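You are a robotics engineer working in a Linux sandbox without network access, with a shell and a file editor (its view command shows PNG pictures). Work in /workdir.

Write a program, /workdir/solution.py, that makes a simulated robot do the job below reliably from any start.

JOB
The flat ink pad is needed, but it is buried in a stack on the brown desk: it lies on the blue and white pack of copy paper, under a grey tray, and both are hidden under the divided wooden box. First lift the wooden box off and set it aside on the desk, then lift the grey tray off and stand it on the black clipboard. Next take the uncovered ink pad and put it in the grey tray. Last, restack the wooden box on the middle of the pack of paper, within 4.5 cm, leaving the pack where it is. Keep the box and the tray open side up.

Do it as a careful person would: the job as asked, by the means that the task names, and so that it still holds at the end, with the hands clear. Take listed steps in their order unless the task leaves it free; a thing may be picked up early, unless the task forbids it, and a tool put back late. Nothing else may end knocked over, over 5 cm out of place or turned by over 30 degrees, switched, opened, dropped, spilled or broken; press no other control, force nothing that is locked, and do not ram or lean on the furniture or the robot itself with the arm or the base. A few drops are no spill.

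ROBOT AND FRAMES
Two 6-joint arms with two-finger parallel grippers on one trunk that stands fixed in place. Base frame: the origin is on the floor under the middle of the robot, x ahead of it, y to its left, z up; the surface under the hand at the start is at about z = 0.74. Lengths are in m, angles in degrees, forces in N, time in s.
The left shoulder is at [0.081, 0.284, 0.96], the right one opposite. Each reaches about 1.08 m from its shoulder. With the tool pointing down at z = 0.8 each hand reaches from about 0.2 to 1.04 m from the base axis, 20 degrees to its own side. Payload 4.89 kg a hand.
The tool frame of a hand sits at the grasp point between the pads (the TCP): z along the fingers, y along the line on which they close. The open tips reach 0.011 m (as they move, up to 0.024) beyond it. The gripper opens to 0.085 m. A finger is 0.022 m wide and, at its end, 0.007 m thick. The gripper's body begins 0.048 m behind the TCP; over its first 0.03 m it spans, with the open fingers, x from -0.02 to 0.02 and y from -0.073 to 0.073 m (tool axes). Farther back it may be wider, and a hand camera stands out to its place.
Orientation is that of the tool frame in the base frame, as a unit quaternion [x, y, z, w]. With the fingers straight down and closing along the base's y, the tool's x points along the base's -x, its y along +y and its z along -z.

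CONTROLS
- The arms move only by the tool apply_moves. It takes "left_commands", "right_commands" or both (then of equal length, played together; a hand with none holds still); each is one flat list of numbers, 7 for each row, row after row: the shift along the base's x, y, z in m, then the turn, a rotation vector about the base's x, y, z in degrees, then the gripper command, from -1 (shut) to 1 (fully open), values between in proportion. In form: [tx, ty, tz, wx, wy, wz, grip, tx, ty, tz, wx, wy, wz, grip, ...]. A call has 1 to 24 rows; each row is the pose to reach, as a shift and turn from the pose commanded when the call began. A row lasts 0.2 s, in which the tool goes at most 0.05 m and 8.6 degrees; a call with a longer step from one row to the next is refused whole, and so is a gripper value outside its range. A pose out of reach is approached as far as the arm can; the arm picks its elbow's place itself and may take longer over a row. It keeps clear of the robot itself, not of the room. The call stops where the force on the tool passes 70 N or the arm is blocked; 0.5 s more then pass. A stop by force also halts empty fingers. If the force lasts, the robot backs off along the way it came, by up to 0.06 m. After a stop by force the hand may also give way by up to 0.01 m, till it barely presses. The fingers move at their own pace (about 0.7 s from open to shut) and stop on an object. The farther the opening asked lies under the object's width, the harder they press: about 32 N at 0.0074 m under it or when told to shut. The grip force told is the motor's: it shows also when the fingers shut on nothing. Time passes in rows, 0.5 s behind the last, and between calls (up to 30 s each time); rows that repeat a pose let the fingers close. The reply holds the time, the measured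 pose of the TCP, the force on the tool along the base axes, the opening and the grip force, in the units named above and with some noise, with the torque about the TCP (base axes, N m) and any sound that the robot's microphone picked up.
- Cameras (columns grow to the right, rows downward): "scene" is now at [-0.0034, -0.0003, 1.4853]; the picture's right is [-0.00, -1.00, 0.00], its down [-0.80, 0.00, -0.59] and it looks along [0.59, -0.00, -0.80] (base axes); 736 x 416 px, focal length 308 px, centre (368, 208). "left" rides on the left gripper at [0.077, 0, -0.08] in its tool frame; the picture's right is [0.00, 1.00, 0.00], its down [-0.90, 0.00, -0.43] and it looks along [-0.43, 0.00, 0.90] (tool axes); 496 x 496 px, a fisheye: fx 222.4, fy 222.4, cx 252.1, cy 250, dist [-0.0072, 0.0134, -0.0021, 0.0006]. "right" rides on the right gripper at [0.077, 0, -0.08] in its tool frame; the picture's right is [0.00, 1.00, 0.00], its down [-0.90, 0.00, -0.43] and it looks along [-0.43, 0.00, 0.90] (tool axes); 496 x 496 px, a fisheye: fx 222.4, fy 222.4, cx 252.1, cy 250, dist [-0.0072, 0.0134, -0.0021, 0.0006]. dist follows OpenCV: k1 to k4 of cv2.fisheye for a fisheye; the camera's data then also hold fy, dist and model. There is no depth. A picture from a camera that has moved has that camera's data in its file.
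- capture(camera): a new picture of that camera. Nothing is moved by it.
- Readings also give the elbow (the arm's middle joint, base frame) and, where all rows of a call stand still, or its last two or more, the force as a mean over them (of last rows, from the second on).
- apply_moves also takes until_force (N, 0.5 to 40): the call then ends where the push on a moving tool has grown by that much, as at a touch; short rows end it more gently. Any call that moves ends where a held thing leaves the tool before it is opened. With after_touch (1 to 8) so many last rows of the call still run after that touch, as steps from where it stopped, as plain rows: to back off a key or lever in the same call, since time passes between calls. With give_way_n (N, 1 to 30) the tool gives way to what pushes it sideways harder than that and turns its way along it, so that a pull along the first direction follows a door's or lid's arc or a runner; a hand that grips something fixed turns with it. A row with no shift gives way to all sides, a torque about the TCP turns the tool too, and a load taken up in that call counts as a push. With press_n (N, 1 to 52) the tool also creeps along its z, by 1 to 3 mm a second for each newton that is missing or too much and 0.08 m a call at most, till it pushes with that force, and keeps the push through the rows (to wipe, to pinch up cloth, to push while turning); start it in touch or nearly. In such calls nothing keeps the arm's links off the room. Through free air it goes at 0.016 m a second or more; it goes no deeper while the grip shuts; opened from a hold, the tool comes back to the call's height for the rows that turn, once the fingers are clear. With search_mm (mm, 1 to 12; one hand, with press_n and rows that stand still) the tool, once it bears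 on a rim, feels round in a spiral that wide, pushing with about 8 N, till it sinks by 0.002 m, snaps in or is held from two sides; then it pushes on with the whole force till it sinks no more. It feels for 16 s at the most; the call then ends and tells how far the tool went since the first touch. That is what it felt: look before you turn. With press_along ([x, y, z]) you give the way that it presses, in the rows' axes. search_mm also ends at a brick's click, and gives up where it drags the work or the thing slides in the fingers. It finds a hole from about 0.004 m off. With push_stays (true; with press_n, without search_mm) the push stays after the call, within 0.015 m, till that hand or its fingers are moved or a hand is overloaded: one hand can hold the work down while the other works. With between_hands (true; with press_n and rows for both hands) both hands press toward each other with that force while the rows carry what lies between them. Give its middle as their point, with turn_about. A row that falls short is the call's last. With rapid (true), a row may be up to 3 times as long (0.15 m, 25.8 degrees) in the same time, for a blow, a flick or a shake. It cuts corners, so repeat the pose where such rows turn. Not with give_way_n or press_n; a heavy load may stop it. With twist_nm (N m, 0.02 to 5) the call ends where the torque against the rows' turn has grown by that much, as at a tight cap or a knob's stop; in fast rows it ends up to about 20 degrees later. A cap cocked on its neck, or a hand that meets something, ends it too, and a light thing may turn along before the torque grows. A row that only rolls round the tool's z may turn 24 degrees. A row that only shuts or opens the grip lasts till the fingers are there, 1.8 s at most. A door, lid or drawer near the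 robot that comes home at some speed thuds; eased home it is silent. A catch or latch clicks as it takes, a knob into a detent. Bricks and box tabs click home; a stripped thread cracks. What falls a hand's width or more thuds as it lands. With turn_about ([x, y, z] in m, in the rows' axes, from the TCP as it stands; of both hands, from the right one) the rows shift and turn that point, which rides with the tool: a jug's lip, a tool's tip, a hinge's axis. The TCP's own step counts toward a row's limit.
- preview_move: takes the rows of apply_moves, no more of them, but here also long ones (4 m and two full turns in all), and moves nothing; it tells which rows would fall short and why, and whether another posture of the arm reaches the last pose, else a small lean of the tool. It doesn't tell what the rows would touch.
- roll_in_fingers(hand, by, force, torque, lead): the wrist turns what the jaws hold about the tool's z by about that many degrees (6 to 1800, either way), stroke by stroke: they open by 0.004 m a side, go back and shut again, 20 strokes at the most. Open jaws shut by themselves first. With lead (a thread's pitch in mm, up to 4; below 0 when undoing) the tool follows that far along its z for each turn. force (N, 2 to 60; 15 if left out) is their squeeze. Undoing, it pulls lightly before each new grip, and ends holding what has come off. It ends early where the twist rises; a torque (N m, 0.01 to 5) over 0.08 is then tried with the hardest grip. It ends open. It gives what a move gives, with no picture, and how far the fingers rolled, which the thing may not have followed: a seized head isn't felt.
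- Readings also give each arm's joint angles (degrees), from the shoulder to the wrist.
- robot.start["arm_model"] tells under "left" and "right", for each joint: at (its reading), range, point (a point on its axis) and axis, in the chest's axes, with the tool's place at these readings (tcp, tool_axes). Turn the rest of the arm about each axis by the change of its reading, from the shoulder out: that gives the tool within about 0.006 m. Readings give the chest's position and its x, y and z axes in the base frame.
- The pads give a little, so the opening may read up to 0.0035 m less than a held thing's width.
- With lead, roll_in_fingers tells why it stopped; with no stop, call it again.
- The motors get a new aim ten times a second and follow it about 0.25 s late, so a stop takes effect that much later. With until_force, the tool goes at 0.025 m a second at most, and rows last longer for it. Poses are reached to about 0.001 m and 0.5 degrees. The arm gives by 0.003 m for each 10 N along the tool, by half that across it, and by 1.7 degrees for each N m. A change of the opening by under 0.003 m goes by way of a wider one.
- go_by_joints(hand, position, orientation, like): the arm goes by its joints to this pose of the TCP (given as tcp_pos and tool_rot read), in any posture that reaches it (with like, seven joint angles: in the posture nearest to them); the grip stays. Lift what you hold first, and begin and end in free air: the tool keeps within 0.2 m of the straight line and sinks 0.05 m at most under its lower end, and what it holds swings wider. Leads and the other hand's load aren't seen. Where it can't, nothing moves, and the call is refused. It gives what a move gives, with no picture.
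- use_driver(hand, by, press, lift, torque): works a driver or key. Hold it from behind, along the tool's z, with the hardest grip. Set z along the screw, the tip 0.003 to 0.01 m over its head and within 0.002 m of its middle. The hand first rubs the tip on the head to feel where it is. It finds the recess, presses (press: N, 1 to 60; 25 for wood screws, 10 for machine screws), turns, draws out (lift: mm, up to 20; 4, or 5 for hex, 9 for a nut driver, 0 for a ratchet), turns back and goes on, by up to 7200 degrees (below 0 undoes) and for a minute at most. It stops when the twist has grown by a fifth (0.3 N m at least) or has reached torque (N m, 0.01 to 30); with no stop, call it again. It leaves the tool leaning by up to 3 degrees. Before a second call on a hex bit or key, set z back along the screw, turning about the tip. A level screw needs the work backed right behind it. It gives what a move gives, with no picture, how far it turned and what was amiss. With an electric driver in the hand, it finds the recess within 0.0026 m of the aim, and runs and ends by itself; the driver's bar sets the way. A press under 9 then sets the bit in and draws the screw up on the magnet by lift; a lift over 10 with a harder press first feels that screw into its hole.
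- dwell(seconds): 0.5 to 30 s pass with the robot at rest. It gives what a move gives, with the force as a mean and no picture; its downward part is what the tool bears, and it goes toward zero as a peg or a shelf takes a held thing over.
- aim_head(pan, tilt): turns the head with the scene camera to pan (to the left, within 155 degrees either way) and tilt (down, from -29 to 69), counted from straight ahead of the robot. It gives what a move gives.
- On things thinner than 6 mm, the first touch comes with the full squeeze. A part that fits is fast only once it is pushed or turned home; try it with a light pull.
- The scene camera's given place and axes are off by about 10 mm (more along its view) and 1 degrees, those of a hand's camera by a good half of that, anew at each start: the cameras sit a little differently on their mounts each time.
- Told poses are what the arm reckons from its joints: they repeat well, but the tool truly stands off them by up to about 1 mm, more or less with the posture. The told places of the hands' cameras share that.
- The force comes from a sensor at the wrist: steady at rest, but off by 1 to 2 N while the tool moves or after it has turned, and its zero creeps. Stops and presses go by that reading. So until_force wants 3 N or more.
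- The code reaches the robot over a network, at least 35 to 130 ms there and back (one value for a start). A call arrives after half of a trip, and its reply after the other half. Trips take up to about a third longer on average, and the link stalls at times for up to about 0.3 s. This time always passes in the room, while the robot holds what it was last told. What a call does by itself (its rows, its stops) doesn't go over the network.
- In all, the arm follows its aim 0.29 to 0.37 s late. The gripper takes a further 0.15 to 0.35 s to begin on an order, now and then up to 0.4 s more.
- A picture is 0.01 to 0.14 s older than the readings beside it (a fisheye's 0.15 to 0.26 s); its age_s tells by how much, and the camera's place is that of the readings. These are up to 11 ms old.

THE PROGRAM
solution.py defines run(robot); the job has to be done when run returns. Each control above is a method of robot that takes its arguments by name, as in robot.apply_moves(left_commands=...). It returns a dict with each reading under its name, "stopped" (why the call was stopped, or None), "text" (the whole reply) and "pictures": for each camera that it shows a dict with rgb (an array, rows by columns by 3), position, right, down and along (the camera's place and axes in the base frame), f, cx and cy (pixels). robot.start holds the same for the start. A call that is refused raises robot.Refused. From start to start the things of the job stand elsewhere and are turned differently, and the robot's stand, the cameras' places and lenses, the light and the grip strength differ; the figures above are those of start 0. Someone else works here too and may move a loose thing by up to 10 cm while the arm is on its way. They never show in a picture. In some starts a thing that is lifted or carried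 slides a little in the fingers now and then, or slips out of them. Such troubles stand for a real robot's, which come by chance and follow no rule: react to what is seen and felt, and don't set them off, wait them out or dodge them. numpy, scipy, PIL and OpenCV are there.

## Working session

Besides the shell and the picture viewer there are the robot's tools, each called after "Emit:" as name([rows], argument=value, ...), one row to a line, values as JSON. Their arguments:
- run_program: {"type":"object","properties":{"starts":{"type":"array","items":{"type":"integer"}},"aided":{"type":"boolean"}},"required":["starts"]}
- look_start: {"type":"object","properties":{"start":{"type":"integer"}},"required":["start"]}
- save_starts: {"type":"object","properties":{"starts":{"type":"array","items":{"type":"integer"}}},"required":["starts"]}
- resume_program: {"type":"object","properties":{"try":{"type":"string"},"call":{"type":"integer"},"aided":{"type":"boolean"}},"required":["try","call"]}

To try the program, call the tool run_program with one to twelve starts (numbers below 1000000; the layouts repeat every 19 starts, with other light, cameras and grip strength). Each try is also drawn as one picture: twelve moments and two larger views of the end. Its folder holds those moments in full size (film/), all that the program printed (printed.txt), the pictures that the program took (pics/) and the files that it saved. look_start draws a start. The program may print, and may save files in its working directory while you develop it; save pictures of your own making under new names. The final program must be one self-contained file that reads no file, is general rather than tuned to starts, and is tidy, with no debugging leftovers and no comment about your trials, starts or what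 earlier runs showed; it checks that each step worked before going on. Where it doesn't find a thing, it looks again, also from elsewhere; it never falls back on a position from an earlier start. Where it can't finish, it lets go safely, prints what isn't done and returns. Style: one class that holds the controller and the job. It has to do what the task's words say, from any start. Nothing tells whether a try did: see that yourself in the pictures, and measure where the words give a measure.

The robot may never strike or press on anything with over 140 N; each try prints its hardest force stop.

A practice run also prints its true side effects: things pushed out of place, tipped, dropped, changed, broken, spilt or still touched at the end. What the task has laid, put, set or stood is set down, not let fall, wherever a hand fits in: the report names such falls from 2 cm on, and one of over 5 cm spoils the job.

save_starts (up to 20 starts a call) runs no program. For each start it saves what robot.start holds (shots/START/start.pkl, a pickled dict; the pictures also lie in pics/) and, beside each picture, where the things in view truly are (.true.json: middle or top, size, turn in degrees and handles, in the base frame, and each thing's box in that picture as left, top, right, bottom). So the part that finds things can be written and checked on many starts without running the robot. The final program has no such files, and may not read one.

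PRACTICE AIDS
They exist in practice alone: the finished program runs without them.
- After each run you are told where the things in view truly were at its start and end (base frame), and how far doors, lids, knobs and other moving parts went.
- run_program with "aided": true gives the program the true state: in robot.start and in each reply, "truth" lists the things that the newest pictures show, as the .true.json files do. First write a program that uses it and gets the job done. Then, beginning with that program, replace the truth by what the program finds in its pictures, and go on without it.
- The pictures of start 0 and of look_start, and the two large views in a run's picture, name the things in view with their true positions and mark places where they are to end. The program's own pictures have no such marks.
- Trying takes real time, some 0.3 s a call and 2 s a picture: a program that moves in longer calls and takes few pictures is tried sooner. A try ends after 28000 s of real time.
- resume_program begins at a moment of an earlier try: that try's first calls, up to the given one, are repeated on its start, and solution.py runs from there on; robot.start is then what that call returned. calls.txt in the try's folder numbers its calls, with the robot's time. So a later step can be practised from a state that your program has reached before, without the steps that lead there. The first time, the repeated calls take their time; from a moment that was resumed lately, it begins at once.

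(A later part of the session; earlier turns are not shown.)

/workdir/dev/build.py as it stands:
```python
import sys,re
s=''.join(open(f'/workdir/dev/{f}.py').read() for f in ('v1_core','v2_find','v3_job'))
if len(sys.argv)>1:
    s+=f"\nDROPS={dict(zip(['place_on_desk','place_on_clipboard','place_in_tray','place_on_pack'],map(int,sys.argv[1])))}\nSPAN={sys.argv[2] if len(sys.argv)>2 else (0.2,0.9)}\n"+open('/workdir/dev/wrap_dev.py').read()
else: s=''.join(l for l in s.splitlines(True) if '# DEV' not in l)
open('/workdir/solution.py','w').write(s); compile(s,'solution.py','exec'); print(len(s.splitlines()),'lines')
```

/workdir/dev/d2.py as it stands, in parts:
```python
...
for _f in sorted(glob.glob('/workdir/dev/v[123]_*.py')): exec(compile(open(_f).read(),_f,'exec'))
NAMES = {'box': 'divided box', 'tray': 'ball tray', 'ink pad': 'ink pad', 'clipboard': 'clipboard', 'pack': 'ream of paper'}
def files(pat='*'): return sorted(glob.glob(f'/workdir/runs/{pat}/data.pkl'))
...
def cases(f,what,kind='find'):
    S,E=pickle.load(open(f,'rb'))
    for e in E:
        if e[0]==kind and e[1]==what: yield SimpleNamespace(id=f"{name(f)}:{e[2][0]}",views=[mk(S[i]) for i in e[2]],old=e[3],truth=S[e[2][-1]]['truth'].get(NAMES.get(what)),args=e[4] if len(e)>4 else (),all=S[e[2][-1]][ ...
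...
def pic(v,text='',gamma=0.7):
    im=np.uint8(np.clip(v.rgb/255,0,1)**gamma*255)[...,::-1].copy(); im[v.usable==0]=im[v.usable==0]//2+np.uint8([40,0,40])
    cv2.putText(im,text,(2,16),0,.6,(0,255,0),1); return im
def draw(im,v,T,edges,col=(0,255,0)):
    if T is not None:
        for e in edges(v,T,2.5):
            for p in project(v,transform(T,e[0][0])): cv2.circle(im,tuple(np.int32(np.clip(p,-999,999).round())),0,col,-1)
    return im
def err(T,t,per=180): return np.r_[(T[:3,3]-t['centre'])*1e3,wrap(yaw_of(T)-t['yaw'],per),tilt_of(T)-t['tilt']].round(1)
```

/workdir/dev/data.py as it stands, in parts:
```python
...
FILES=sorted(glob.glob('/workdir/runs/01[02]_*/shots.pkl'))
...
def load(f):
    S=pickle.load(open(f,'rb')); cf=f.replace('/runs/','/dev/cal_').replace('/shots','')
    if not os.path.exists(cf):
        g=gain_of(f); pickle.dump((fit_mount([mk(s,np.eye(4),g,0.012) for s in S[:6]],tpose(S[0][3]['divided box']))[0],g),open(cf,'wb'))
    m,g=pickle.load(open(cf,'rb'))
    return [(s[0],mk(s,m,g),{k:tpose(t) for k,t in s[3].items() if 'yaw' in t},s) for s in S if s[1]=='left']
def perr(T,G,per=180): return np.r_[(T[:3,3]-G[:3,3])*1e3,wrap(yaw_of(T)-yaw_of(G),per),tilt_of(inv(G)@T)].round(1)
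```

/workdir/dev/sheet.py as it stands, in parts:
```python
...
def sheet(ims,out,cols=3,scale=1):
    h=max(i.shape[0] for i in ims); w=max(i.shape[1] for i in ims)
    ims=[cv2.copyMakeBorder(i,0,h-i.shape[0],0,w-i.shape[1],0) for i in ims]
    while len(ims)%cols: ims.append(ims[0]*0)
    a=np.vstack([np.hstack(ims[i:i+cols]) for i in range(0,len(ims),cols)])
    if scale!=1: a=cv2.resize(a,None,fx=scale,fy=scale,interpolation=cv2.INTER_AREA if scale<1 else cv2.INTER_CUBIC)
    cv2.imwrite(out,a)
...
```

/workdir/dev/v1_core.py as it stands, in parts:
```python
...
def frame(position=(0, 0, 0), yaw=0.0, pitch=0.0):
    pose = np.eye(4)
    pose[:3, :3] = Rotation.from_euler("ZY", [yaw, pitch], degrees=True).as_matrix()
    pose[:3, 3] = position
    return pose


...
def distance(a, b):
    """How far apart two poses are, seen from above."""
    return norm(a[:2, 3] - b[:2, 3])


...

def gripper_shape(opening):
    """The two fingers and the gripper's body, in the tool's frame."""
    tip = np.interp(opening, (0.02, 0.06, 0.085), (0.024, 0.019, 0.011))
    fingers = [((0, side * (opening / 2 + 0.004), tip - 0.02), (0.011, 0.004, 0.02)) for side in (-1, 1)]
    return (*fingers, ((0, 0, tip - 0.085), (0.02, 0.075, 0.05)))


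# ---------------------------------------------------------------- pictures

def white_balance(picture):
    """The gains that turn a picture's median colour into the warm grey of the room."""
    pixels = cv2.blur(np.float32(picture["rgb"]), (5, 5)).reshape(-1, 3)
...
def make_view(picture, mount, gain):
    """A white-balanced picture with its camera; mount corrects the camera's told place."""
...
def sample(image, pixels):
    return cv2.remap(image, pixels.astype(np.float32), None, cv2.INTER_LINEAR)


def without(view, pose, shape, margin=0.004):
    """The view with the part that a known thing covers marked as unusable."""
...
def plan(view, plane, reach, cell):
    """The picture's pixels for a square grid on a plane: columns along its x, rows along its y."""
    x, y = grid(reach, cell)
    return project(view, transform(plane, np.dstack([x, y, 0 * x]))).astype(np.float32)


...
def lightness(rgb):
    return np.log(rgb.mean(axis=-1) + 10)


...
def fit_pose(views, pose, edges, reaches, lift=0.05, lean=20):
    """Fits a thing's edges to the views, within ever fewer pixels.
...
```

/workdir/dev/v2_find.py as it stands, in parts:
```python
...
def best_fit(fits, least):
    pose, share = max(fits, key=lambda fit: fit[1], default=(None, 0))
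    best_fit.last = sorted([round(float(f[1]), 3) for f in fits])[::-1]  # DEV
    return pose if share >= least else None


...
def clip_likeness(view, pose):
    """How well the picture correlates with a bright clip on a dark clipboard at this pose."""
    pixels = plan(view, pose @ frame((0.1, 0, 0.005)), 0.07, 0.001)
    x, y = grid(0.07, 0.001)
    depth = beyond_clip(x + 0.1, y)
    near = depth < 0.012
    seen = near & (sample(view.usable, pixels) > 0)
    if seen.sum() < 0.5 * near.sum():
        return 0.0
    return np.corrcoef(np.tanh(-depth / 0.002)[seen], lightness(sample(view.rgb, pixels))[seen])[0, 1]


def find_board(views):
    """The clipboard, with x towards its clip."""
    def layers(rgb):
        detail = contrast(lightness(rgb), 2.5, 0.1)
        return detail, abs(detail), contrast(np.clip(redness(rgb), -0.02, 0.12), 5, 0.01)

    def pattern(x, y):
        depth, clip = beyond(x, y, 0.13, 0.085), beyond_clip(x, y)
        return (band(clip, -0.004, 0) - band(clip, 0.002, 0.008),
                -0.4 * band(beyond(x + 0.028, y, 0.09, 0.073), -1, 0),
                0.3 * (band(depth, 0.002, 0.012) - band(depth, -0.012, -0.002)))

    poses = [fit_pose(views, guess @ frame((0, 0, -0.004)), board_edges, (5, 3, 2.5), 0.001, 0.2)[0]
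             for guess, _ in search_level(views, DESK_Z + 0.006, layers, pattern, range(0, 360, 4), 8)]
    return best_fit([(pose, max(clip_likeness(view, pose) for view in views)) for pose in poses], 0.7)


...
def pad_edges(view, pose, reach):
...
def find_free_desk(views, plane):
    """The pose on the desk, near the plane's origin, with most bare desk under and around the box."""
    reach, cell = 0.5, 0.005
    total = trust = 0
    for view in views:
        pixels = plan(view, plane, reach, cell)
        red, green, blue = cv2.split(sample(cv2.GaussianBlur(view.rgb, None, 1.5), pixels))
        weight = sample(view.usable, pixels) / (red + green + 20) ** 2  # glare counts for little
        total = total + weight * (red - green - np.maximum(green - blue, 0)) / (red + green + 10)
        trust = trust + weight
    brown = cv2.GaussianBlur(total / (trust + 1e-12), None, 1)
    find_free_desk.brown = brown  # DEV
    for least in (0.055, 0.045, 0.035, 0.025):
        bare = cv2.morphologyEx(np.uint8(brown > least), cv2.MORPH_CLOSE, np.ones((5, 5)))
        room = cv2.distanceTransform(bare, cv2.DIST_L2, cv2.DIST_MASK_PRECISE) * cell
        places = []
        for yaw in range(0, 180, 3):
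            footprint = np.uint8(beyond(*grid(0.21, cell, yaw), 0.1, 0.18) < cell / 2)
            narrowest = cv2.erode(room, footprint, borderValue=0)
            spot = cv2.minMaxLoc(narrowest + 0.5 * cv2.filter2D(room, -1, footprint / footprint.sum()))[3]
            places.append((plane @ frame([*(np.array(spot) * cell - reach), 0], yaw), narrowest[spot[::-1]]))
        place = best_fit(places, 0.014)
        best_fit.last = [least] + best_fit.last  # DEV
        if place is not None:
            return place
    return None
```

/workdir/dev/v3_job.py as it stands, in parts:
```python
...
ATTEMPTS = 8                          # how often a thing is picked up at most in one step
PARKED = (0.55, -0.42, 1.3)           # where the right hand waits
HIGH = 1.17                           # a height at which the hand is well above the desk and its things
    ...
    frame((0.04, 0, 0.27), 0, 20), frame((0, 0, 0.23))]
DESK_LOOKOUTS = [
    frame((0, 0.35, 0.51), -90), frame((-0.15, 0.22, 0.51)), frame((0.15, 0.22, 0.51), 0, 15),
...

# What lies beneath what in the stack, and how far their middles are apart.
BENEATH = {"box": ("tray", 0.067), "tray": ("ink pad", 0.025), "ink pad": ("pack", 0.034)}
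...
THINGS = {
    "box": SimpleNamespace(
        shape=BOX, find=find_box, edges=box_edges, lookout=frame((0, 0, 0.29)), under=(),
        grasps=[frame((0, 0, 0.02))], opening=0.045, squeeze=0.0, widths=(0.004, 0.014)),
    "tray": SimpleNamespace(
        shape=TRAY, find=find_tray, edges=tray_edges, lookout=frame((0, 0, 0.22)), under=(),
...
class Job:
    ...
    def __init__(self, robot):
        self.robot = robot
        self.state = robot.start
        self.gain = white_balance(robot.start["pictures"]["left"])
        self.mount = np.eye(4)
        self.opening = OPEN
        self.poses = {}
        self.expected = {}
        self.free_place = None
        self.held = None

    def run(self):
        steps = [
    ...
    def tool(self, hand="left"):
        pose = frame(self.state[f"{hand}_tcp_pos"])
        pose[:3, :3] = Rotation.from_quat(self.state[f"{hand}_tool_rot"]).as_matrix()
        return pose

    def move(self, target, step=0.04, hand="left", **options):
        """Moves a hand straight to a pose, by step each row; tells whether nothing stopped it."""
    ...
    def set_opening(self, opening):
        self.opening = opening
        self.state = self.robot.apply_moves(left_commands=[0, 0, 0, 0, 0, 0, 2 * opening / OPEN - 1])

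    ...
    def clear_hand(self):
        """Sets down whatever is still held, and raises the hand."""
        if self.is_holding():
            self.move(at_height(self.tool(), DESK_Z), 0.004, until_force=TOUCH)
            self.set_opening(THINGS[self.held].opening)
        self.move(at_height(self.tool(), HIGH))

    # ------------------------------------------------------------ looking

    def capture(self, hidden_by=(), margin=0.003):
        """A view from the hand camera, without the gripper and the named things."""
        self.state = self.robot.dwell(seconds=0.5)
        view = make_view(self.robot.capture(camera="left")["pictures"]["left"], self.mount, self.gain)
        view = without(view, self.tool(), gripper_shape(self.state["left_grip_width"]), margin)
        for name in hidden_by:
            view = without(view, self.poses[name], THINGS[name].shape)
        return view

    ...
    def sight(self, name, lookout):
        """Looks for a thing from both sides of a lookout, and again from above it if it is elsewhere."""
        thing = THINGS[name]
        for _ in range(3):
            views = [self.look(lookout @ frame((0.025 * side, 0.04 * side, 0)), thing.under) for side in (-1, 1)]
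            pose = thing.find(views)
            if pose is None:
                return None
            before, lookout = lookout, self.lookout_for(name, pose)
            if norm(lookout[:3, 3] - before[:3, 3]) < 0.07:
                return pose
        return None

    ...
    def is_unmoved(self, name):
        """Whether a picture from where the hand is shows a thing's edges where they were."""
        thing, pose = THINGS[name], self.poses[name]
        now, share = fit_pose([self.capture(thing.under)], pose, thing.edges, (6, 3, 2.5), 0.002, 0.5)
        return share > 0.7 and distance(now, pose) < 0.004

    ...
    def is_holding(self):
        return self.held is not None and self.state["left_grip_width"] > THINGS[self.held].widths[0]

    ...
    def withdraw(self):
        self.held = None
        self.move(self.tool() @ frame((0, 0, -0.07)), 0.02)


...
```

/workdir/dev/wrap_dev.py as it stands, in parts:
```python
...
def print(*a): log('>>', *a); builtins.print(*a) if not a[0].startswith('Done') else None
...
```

View /workdir/v/t.png

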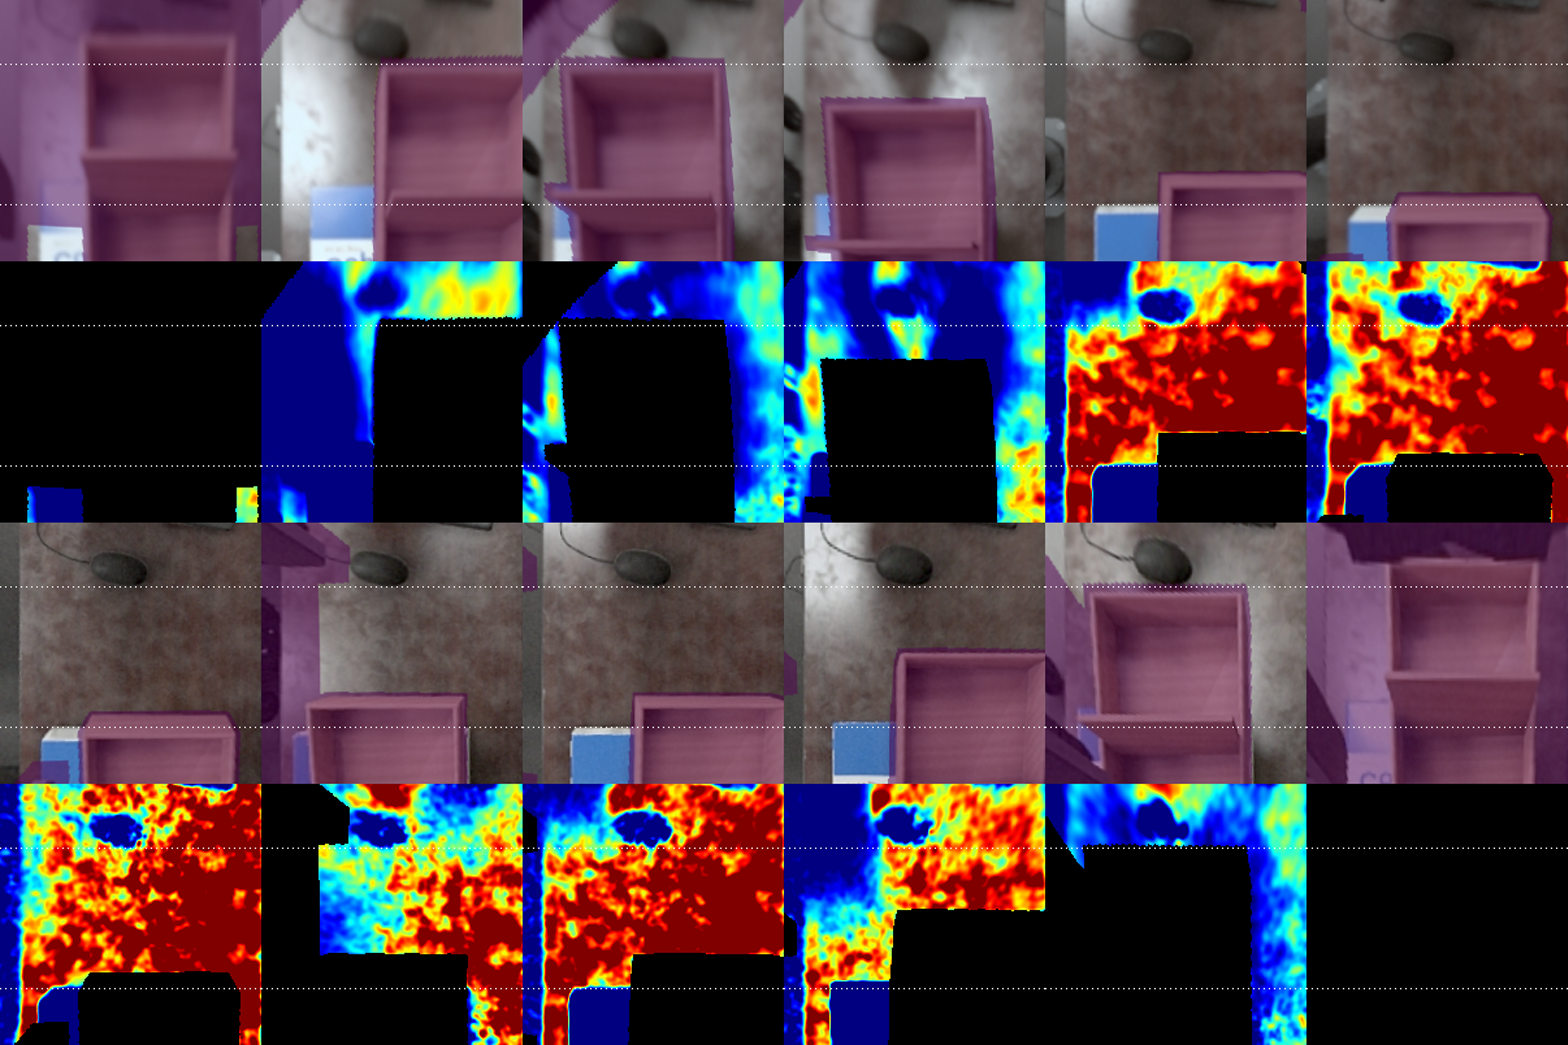

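```bash
cd /workdir/dev && export OMP_NUM_THREADS=1 && python3 - <<'E'
s=open('v1_core.py').read()
a=s.index('def gripper_shape'); b=s.index('# ---------------------------------------------------------------- pictures')
s=s[:a]+'''def gripper_shape(opening):
    """The gripper's body, fingers and finger links, in the tool's frame."""
    tip = np.interp(opening, (0.02, 0.06, 0.085), (0.024, 0.019, 0.011))
    shape = [((0, 0, -0.1), (0.02, 0.075, 0.05))]
    for side in (-1, 1):
        shape.append(((0, side * (opening / 2 + 0.004), tip - 0.02), (0.011, 0.004, 0.02)))
        shape.append(((0, side * (opening / 2 + 0.014), tip - 0.067), (0.02, 0.018, 0.03)))
    return shape


'''+s[b:]
open('v1_core.py','w').write(s)
s=open('v2_find.py').read()
a=s.index('    total = trust = 0'); b=s.index('    find_free_desk.brown')
s=s[:a]+'''    brown = 0
    for view in views:
        red, green, blue = cv2.split(cv2.GaussianBlur(view.rgb, None, 2))
        tint = (red - green - np.maximum(green - blue, 0)) / (red + green + 10)
        brown = np.maximum(brown, sample(tint * view.usable, plan(view, plane, reach, cell)))
'''+s[b:]
s=s.replace("(0.055, 0.045, 0.035, 0.025)","(0.045, 0.035, 0.025)")
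s=s.replace('''    return np.corrcoef(np.tanh(-depth / 0.002)[seen], lightness(sample(view.rgb, pixels))[seen])[0, 1]''','''    light = cv2.GaussianBlur(lightness(sample(view.rgb, pixels)), None, 1.5)
    return np.corrcoef(np.tanh(-depth / 0.003)[seen], light[seen])[0, 1]''').replace('for pose in poses], 0.7)','for pose in poses], 0.62)')
open('v2_find.py','w').write(s)
s=open('v3_job.py').read()
a=s.index('DESK_LOOKOUTS = ['); b=s.index('# What lies beneath')
s=s[:a]+'DESK_LOOKOUTS = [frame((0, 0.39, 0.51), -90), frame((0, -0.39, 0.51), 90)]\n\n'+s[b:]
s=s.replace('(0.55, -0.42, 1.3)','(0.55, -0.48, 1.3)')
open('v3_job.py','w').write(s)
E
cat > t1.py <<'E'
from data import *
ims=[]
N={'box':('divided box',box_edges),'tray':('ball tray',tray_edges),'pad':('ink pad',pad_edges)}
import d2
for f in FILES[0:9:4]:
    D=load(f); m,g=pickle.load(open(f.replace('/runs/','/dev/cal_').replace('/shots',''),'rb'))
    for k,(n,e) in N.items():
        d=[d for d in D if d[0]==k+'hover'][0]; s=d[3]
        v=without(make_view(s[2],m,g),tool(s[4]),gripper_shape(s[4]['left_grip_width']),0.003)
        T,sh=fit_pose([v],d[2][n],e,(8,4,2.5),0.003,1)
        ims.append(d2.draw(d2.pic(v,f"{sh:.2f} {perr(T,d[2][n])}"),v,T,e))
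sheet(ims,'/workdir/v/t.png',3,0.9)
E
python3 t1.py
```

```text
(no output)
```

View /workdir/v/t.png

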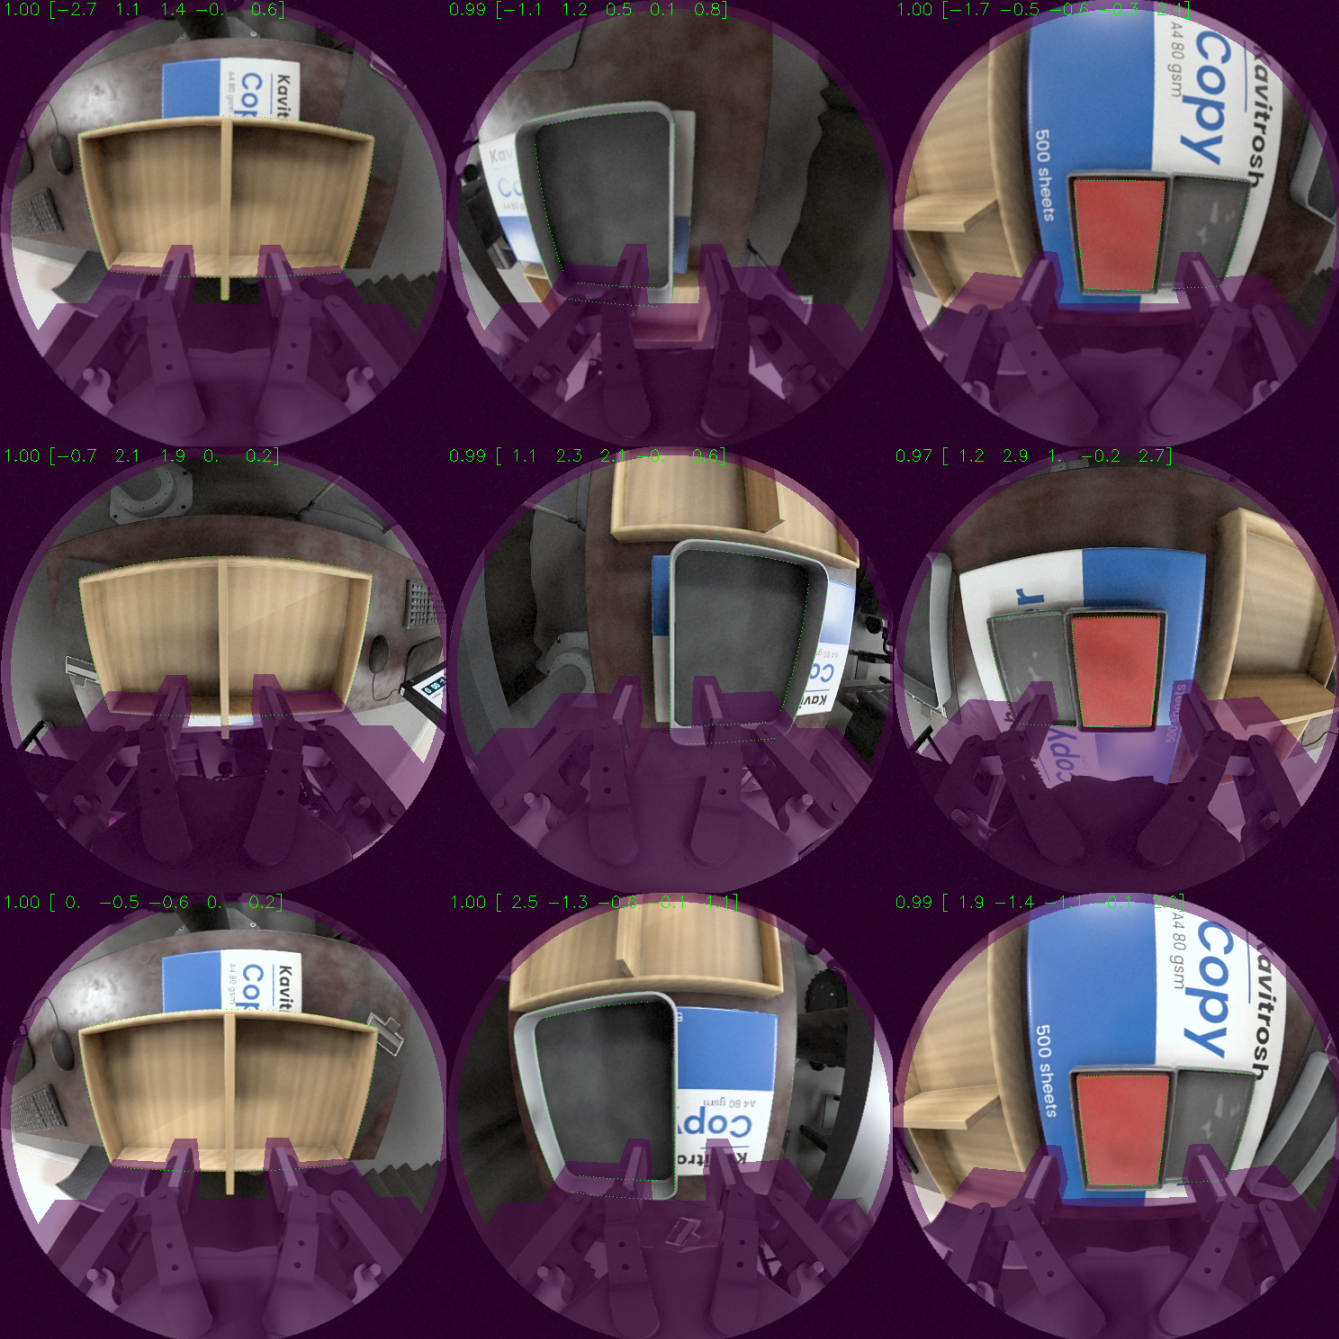

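```bash
cd /workdir/dev && export OMP_NUM_THREADS=1 && python3 - <<'E'
s=open('v3_job.py').read()
s=s.replace("(6, 3, 2.5), 0.002, 0.5)\n        return share > 0.7 and distance(now, pose) < 0.004","(8, 4, 2.5), 0.003, 1)\n        return share > 0.7 and distance(now, pose) < 0.005")
s=s.replace('''        if self.is_holding():
            self.set_opening(THINGS[name].opening)
        else:
            print(f"The {name} slipped out of the fingers.")
        self.withdraw()
''','''        self.poses[name] = self.tool() @ inv(hold)
        if self.is_holding():
            self.set_opening(THINGS[name].opening)
        else:
            print(f"The {name} slipped out of the fingers.")
        self.withdraw()
''')
s=s.replace('''        self.held = None
        self.move(self.tool() @ frame((0, 0, -0.07)), 0.02)
''','''        """Draws the hand back along its fingers, going on if a late stop ends the move."""
        self.held = None
        target = self.tool() @ frame((0, 0, -0.07))
        if not self.move(target, 0.02):
            self.move(target, 0.02)
''')
s=s.replace("if norm(lookout[:3, 3] - before[:3, 3]) < 0.07:","if distance(lookout, before) < 0.06 and before[2, 3] - lookout[2, 3] < 0.1:")
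open('v3_job.py','w').write(s)
E
cat > t2.py <<'E'
from d2 import *
for f in files('015*'):
    for c in cases(f,'desk'):
        t0=time.time(); T=find_free_desk(c.views[::5],*c.args); print(c.id,err(T,c.all['ream of paper']),best_fit.last[:3],time.time()-t0)
    for c in cases(f,'tray','hover'):
        T,sh=fit_pose(c.views,c.old,tray_edges,(8,4,2.5),0.003,1); print(c.id,err(T,c.truth),sh,distance(T,c.old))
E
python3 t2.py; python3 build.py 0000
```

```text
015/19:12 [  33.  -256.5  -26.    87.     0. ] [0.045, 0.02, 0.02] 0.9224371910095215
015/19:29 [-0.5 -1.6 -3.5 -0.6 -0.5] 0.9024390243902439 0.00413002741231352
015/19:36 [-0.4 -1.1 -3.7 -1.2 -1. ] 1.0 0.004298937087452675
015/19:47 [ 1.5  0.6 -3.9 -2.  -0. ] 0.975609756097561 0.0014196080948183786
015/5:12 [-30.6 259.9 -26.   87.    0. ] [0.045, 0.02, 0.02] 0.9164965152740479
015/5:29 [-1.6  2.   0.9  0.  -0.3] 0.9764309764309764 0.002255428212473935
930 lines
```

Emit:
run_program(starts=[12,5,27], aided=true)

```text
start 12: the program ran to its end; ended at 338 s after 226 calls; force stops 0; side effects: none; picture: runs/016_start12/film.png
truly, at the start (base frame, m): divided box middle [0.555, 0.137, 0.892], turned 0.0 degrees; brown desk middle [0.52, -0.415, 0.37], turned -90.0 degrees; ball tray middle [0.55, 0.132, 0.825], turned 0.0 degrees; clipboard middle [0.585, 0.396, 0.746], turned -144.0 degrees; ream of paper middle [0.5, 0.13, 0.766], turned 0.0 degrees; clipboard clip middle [0.502, 0.337, 0.751], turned to -0.0 degrees (shut 0.0, open 30.0); computer mouse middle [0.479, -0.278, 0.758], turned -78.0 degrees; computer power button middle [0.427, -0.385, 0.817], slid to -0.0 (shut 0.0, open 0.003); computer screen middle [0.442, -0.57, 0.964], turned to -0.2 degrees (shut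 0.0, open 12.0)
truly, at the end (base frame, m): divided box middle [0.5, 0.13, 0.841], turned 90.0 degrees; brown desk middle [0.52, -0.415, 0.37], turned -90.0 degrees; ball tray middle [0.614, 0.418, 0.761], turned -55.0 degrees; clipboard middle [0.585, 0.396, 0.746], turned -144.0 degrees; ink pad middle [0.617, 0.419, 0.757], turned -54.0 degrees; ream of paper middle [0.5, 0.13, 0.766], turned 0.0 degrees; computer screen middle [0.442, -0.57, 0.964], turned to -0.2 degrees (shut 0.0, open 12.0)
truly, parts that move: clipboard clip turns from 0 (shut) to 30 (open) degrees: -0 at the start, -0 to -0 on the way, -0 at the end; computer power button slides from 0 (shut) to 3 (open) mm: -0 at the start, -0 to -0 on the way, -0 at the end; computer screen turns from 0 (shut) to 12 (open) degrees: -0.2 at the start, -0.2 to -0.2 on the way, -0.2 at the end
The job is done.

start 5: the program ran to its end; ended at 353 s after 227 calls; force stops 0; side effects: none; picture: runs/016_start5/film.png
truly, at the start (base frame, m): divided box middle [0.595, 0.313, 0.892], turned -180.0 degrees; brown desk middle [0.63, 0.865, 0.37], turned 90.0 degrees; clipboard middle [0.58, 0.042, 0.746], turned -20.0 degrees; ream of paper middle [0.65, 0.32, 0.766], turned 180.0 degrees; computer mouse middle [0.671, 0.728, 0.758], turned 102.0 degrees; clipboard clip middle [0.675, 0.007, 0.751], turned to -0.0 degrees (shut 0.0, open 30.0); computer power button middle [0.723, 0.835, 0.817], slid to -0.0 (shut 0.0, open 0.003); computer screen middle [0.708, 1.02, 0.964], turned to -0.2 degrees (shut 0.0, open 12.0)
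truly, at the end (base frame, m): divided box middle [0.651, 0.32, 0.841], turned -90.0 degrees; brown desk middle [0.63, 0.865, 0.37], turned 90.0 degrees; ball tray middle [0.548, 0.055, 0.761], turned -110.0 degrees; clipboard middle [0.58, 0.042, 0.746], turned -20.0 degrees; ink pad middle [0.548, 0.056, 0.757], turned -110.0 degrees; ream of paper middle [0.65, 0.32, 0.766], turned 180.0 degrees
truly, parts that move: clipboard clip turns from 0 (shut) to 30 (open) degrees: -0 at the start, -0 to -0 on the way, -0 at the end; computer power button slides from 0 (shut) to 3 (open) mm: -0 at the start, -0 to -0 on the way, -0 at the end; computer screen turns from 0 (shut) to 12 (open) degrees: -0.2 at the start, -0.2 to -0.2 on the way, -0.2 at the end
The job is done.

start 27: the program ran to its end; ended at 353 s after 227 calls; force stops 0; side effects: none; picture: runs/016_start27/film.png
truly, at the start (base frame, m): divided box middle [0.555, 0.137, 0.892], turned 0.0 degrees; brown desk middle [0.52, -0.415, 0.37], turned -90.0 degrees; ball tray middle [0.55, 0.132, 0.825], turned 0.0 degrees; clipboard middle [0.646, 0.397, 0.746], turned 6.0 degrees; ream of paper middle [0.5, 0.13, 0.766], turned 0.0 degrees; clipboard clip middle [0.746, 0.408, 0.751], turned to -0.0 degrees (shut 0.0, open 30.0); computer mouse middle [0.479, -0.278, 0.758], turned -78.0 degrees; computer power button middle [0.427, -0.385, 0.817], slid to -0.0 (shut 0.0, open 0.003); computer screen middle [0.442, -0.57, 0.964], turned to -0.2 degrees (shut 0.0, open 12.0)
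truly, at the end (base frame, m): divided box middle [0.499, 0.129, 0.841], turned 90.0 degrees; brown desk middle [0.52, -0.415, 0.37], turned -90.0 degrees; ball tray middle [0.608, 0.395, 0.761], turned -84.0 degrees; clipboard middle [0.646, 0.397, 0.746], turned 6.0 degrees; ink pad middle [0.608, 0.395, 0.757], turned -83.0 degrees; ream of paper middle [0.5, 0.13, 0.766], turned 0.0 degrees; computer screen middle [0.442, -0.57, 0.964], turned to -0.2 degrees (shut 0.0, open 12.0)
truly, parts that move: clipboard clip turns from 0 (shut) to 30 (open) degrees: -0 at the start, -0 to -0 on the way, -0 at the end; computer power button slides from 0 (shut) to 3 (open) mm: -0 at the start, -0 to -0 on the way, -0 at the end; computer screen turns from 0 (shut) to 12 (open) degrees: -0.2 at the start, -0.2 to -0.2 on the way, -0.2 at the end
The job is done.
```

```bash
cd /workdir && grep -v '^    ' runs/016_start12/log.txt | cut -c1-170; grep -h -E 'find (desk|ink|pack)|unmoved.*False' runs/016_start{5,27}/log.txt | cut -c1-170; grep -h -A9 'unmoved ink' runs/016*/log.txt | cut -c1-130
```

```text
  find box [0, 1] [0.5518 0.1366 0.8973] yaw -0.1 tilt 5.2 [1. 1. 1. 1.] err [-3.2 -0.4  5.3] -0.1 truetilt 6 0.9s
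  find box [2, 3] [0.5535 0.1355 0.8967] yaw 179.9 tilt 5.3 [0.995 0.995 0.995 0.995] err [-1.5 -1.5  4.7] -0.1 truetilt 6 0.9s
PUT box place_on_desk
  find box [10, 11] [0.5551 0.137  0.8928] yaw 179.9 tilt 5.5 [0.99  0.987 0.987 0.987] err [ 0.1 -0.   0.8] -0.1 truetilt 6 0.8s
  find desk [12, 13] [ 0.5235 -0.1195  0.74  ] yaw 87.0 tilt 0.0 [0.045 0.025 0.025 0.021]  0.9s
  unmoved box True
  carry box [ 0.5235 -0.1195  0.789 ] yaw -93.0 tilt 0.0
  carried True
  find box [15, 16] [ 0.5226 -0.1181  0.7899] yaw 86.4 tilt 1.0 [1. 1. 1. 1.] err [-0.4  0.9  0.9] -0.6 truetilt 0 1.1s
>> Done: set the wooden box aside on the desk
PUT tray place_on_clipboard
  find tray [17, 18] [0.5515 0.1323 0.8244] yaw -0.2 tilt 6.0 [0.89  0.881 0.47  0.31 ] err [ 1.5  0.3 -0.6] -0.2 truetilt 6 2.7s
  find clipboard [19, 20] [0.5858 0.3968 0.7421] yaw -144.7 tilt 0.1 [0.874 0.874 0.872 0.45 ] err [ 0.8  0.8 -3.9] -0.7 truetilt 0 3.2s
  find clipboard [21, 22] [0.5853 0.397  0.7436] yaw -144.8 tilt 0.1 [0.879 0.879 0.878 0.461] err [ 0.3  1.  -2.4] -0.8 truetilt 0 2.9s
  unmoved tray True
  carry tray [0.6148 0.4178 0.763 ] yaw -54.8 tilt 0.1
  carried True
  find tray [24, 25] [0.6156 0.4192 0.7609] yaw 125.5 tilt 1.1 [0.931 0.559 0.516 0.489] err [ 1.6  1.2 -0.1] 0.5 truetilt 0 2.9s
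  find clipboard [26, 27] [0.5843 0.3967 0.7424] yaw -144.6 tilt 0.0 [0.881 0.879 0.879 0.518] err [-0.7  0.7 -3.6] -0.6 truetilt 0 3.0s
>> Done: stand the grey tray on the clipboard
PUT ink pad place_in_tray
  find ink pad [28, 29] [0.5501 0.1302 0.8   ] yaw -0.5 tilt 1.7 [0.99  0.99  0.545 0.545] err [ 0.1  0.2 -0. ] -0.5 truetilt 0 0.5s
  find tray [30, 31] [0.6156 0.4189 0.7612] yaw 125.5 tilt 0.9 [0.944 0.527 0.455 0.323] err [1.6 0.9 0.2] 0.5 truetilt 0 2.9s
  unmoved ink pad True
  carry ink pad [0.6156 0.4189 0.7567] yaw -54.5 tilt 0.0
  carried True
  find ink pad [33, 34] [0.6167 0.4188 0.7582] yaw -54.6 tilt 3.3 [0.998 0.998 0.862 0.857] err [-0.3 -0.2  1.2] -0.6 truetilt 0 0.5s
  find tray [35, 36] [0.6157 0.4189 0.761 ] yaw 125.4 tilt 1.0 [0.903 0.567 0.402 0.287] err [ 1.7  0.9 -0. ] 0.4 truetilt 0 2.8s
>> Done: put the ink pad in the tray
PUT box place_on_pack
  find box [37, 38] [ 0.5227 -0.118   0.7898] yaw 86.4 tilt 0.9 [0.992 0.992 0.992 0.99 ] err [-0.3  1.   0.8] -0.6 truetilt 0 1.1s
  find pack [39, 40] [0.4999 0.1304 0.7682] yaw -0.1 tilt 0.1 [1.66 1.  ] err [-0.1  0.4  2.2] -0.1 truetilt 0 1.3s
  unmoved box True
  carry box [0.4998 0.1304 0.8432] yaw 89.9 tilt 0.1
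  carried True
  find box [42, 43] [0.4988 0.1303 0.8437] yaw 89.7 tilt 0.4 [1. 1. 1. 1.] err [-1.2  0.3  2.7] -0.3 truetilt 0 0.9s
  find pack [44, 45] None [0.51 0.46] TRUE [0.5, 0.13, 0.766] 0.0 0 1.5s
>> Done: restack the box on the pack of paper
PUT tray place_on_clipboard
  find tray [46, 47] [0.6159 0.4192 0.7605] yaw 125.4 tilt 1.4 [0.931 0.309 0.289 0.224] err [ 1.9  1.2 -0.5] 0.4 truetilt 0 2.5s
  find clipboard [48, 49] [0.5841 0.3972 0.742 ] yaw -144.5 tilt 0.0 [0.882 0.881 0.88  0.857] err [-0.9  1.2 -4. ] -0.5 truetilt 0 3.3s
PUT ink pad place_in_tray
  find ink pad [50, 51] [0.6168 0.4187 0.7592] yaw -54.6 tilt 3.3 [1.    1.    0.826 0.821] err [-0.2 -0.3  2.2] -0.6 truetilt 0 0.6s
  find tray [52, 53] [0.6151 0.4197 0.7605] yaw 125.3 tilt 1.5 [0.873 0.364 0.351 0.331] err [ 1.1  1.7 -0.5] 0.3 truetilt 0 2.9s
>> The job is done.
  find desk [12, 13] [0.6244 0.575  0.74  ] yaw 87.0 tilt 0.0 [0.045 0.025 0.025 0.021]  0.7s
  find ink pad [28, 29] [0.6006 0.3233 0.8007] yaw 179.6 tilt 2.7 [0.98  0.98  0.536 0.533] err [0.6 3.3 0.7] -0.4 truetilt 0 0.6s
  find ink pad [33, 34] [0.5482 0.0584 0.7566] yaw -110.4 tilt 2.0 [0.961 0.956 0.806 0.804] err [ 0.2  2.4 -0.4] -0.4 truetilt 0 0.6s
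  find pack [39, 40] [0.6506 0.3217 0.7675] yaw 180.0 tilt 0.1 [1.66 1.  ] err [0.6 1.7 1.5] -0.0 truetilt 0 1.0s
  find pack [44, 45] None [0.25 0.04] TRUE [0.65, 0.32, 0.766] 180.0 0 1.3s
  find ink pad [50, 51] [0.5484 0.0586 0.7565] yaw -110.3 tilt 1.9 [0.973 0.966 0.814 0.811] err [ 0.4  2.6 -0.5] -0.3 truetilt 0 0.6s
  find desk [12, 13] [ 0.5272 -0.1199  0.74  ] yaw 87.0 tilt 0.0 [0.045 0.025 0.025 0.021]  0.8s
  find ink pad [28, 29] [0.5499 0.1293 0.8001] yaw -0.4 tilt 2.4 [0.944 0.944 0.57  0.568] err [-0.1 -0.7  0.1] -0.4 truetilt 0 0.5s
  find ink pad [33, 34] [0.6078 0.3942 0.7574] yaw -83.5 tilt 3.4 [1.    1.    0.805 0.797] err [-0.2 -0.8  0.4] -0.5 truetilt 0 0.5s
  find pack [39, 40] [0.4992 0.1297 0.7673] yaw -0.1 tilt 0.1 [1.67 1.  ] err [-0.8 -0.3  1.3] -0.1 truetilt 0 1.3s
  find pack [44, 45] None [0.54 0.48] TRUE [0.5, 0.13, 0.766] 0.0 0 1.3s
  find ink pad [50, 51] [0.6065 0.3943 0.7574] yaw -83.6 tilt 4.4 [1.    1.    0.842 0.834] err [-1.5 -0.7  0.4] -0.6 truetilt 0 0.6s
  unmoved ink pad True
    l t213.3 n18 [0.5492, 0.0957, 0.8054] F[-0.1, -0.4, 0.5] w0.0851 0.2 stopped in row 18 (left hand): the force on the tool chan
    l t214.2 n1 [0.5492, 0.0959, 0.8102] F[0.3, -0.1, -0.4] w0.0851 0.0 
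    l t215.5 n1 [0.5492, 0.0959, 0.8104] F[0.1, 0.2, -0.3] w0.0759 30.6 
  carry ink pad [0.6156 0.4189 0.7567] yaw -54.5 tilt 0.0
    l t216.7 n2 [0.5491, 0.0959, 0.8381] F[0.1, -0.2, -1.7] w0.0759 30.7 
    l t219.6 n11 [0.5875, 0.4002, 0.8382] F[0.6, 3.0, -2.5] w0.0759 30.6 
    l t224.3 n20 [0.5885, 0.3994, 0.7679] F[0.1, -0.1, -0.1] w0.0759 30.8 stopped in row 20 (left hand): the force on the tool cha
    l t225.7 n1 [0.5886, 0.3994, 0.7682] F[0.1, 0.6, 0.3] w0.0851 0.1 
    l t227.2 n4 [0.5879, 0.3992, 0.8385] F[0.3, 0.2, -0.6] w0.0851 0.1 
--
  unmoved ink pad True
    l t224.5 n18 [0.5499, 0.0954, 0.8051] F[0.3, -0.6, 1.1] w0.0851 0.0 stopped in row 18 (left hand): the force on the tool chang
    l t225.5 n1 [0.55, 0.0942, 0.8091] F[-0.2, -0.2, -0.4] w0.0851 0.1 
    l t227.1 n1 [0.5501, 0.0942, 0.8093] F[-0.6, -0.1, 0.3] w0.0759 21.4 
  carry ink pad [0.6081 0.3948 0.7578] yaw -83.9 tilt 0.0
    l t228.3 n2 [0.5497, 0.0944, 0.8383] F[-0.4, -0.4, -1.1] w0.0759 21.8 
    l t231.3 n11 [0.5735, 0.3912, 0.8386] F[-2.2, -3.1, -0.1] w0.0759 21.7 
    l t236.1 n20 [0.5742, 0.3908, 0.7684] F[0.0, -0.3, -0.3] w0.0759 21.9 stopped in row 20 (left hand): the force on the tool cha
    l t237.6 n1 [0.5742, 0.3908, 0.7684] F[0.3, 0.1, -1.0] w0.0851 0.1 
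    l t239.2 n4 [0.5735, 0.3904, 0.8382] F[0.6, 0.6, -1.3] w0.0851 0.2 
--
  unmoved ink pad True
    l t228.3 n18 [0.6012, 0.3578, 0.805] F[-0.1, -0.6, 1.2] w0.0852 0.0 stopped in row 18 (left hand): the force on the tool chang
    l t229.3 n1 [0.6009, 0.3577, 0.809] F[-0.4, -0.2, -0.6] w0.0852 0.1 
    l t230.8 n1 [0.601, 0.3577, 0.8092] F[0.3, 0.2, -0.6] w0.076 22.7 
  carry ink pad [0.549  0.0571 0.758 ] yaw -110.2 tilt 0.0
    l t232.2 n3 [0.601, 0.3577, 0.8392] F[-0.1, -0.2, -1.8] w0.076 22.1 
    l t235.2 n11 [0.5169, 0.0692, 0.8391] F[-3.1, 1.5, -3.4] w0.076 21.4 
    l t240.0 n20 [0.5168, 0.0691, 0.7689] F[0.5, -1.1, 0.3] w0.076 22.0 stopped in row 20 (left hand): the force on the tool chang
    l t241.4 n1 [0.5167, 0.0691, 0.7693] F[-0.1, -1.5, 0.0] w0.0852 0.1 
    l t243.0 n4 [0.5174, 0.0694, 0.8392] F[0.1, -1.5, -0.8] w0.0852 0.1 
```

View /workdir/runs/016_start5/film.png

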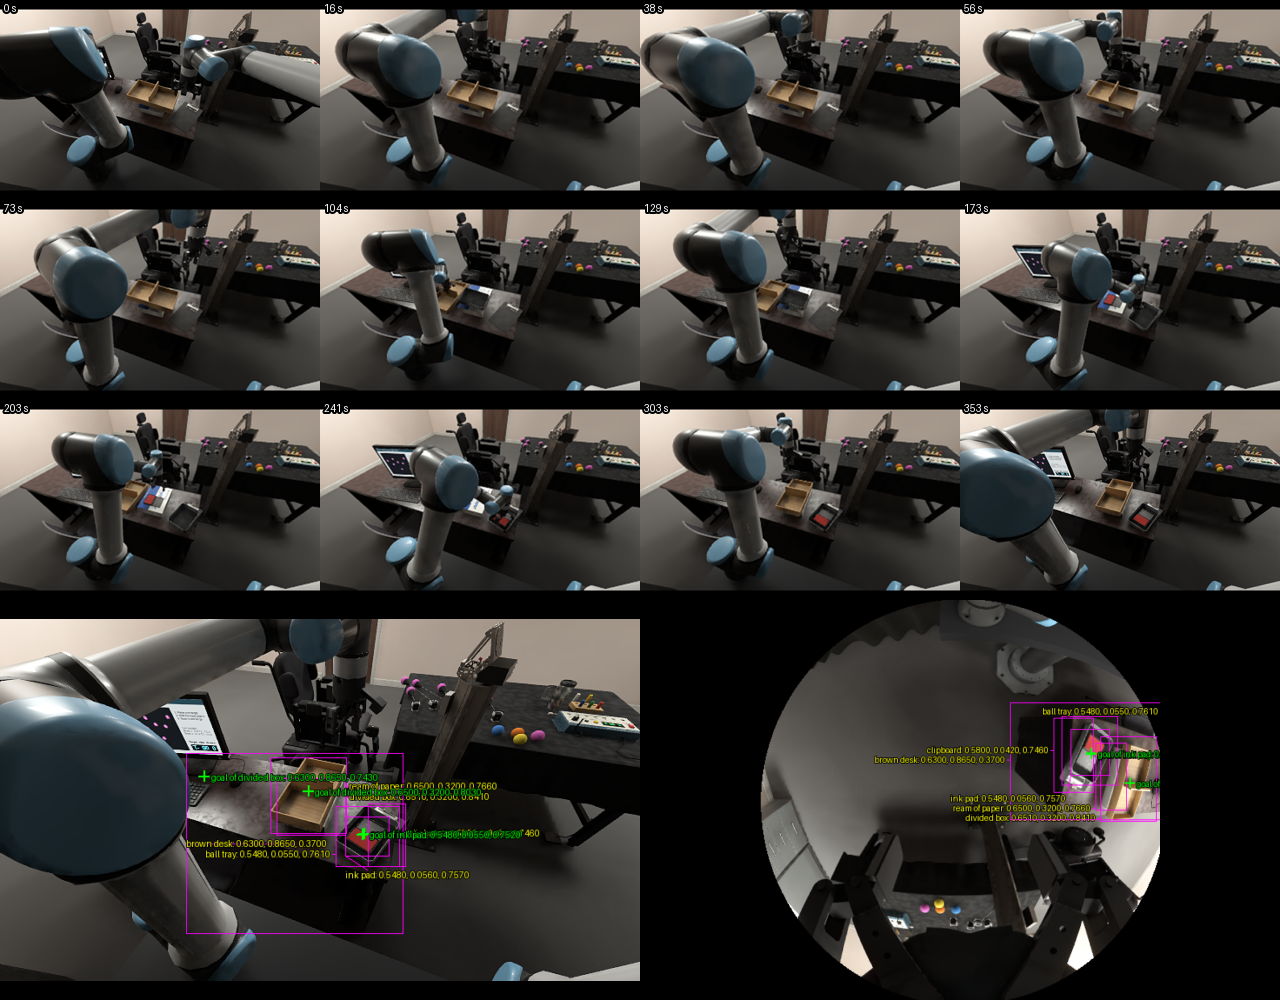

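```bash
cd /workdir/dev && export OMP_NUM_THREADS=1 && cat > t1.py <<'E'
from d2 import *
ims=[]
for f in files('016*5')+files('016*27'):
    C=list(cases(f,'ink pad'))[:2]+list(cases(f,'ink pad','hover'))
    for c in C:
        T=frame(c.truth['centre'],c.truth['yaw'])
        T,_=fit_pose(c.views,T,lambda v,p,r:pad_edges(v,p,10),(8,4,2.5),0.0005,0.01)
        for v in c.views:
            px=plan(v,T@frame([0,0,0.006]),0.09,0.0005); im=sample(pic(v),px)
            for e in pad_edges(v,T,2.5):
                eye=(inv(T)@v.camera)[:3,3]; P=e[0][0]; Q=eye+(P-eye)*((0.006-eye[2])/(P[:,2]-eye[2]))[:,None]
                for q in Q: cv2.circle(im,tuple(np.int32((q[:2]/0.0005+180).round())),0,(0,255,0))
            cv2.putText(im,str((eye*1e3).round()),(2,14),0,.5,(0,255,0)); ims.append(im[:,40:-40])
sheet(ims,'/workdir/v/t.png',5,1.25)
E
python3 t1.py
```

```text
(no output)
```

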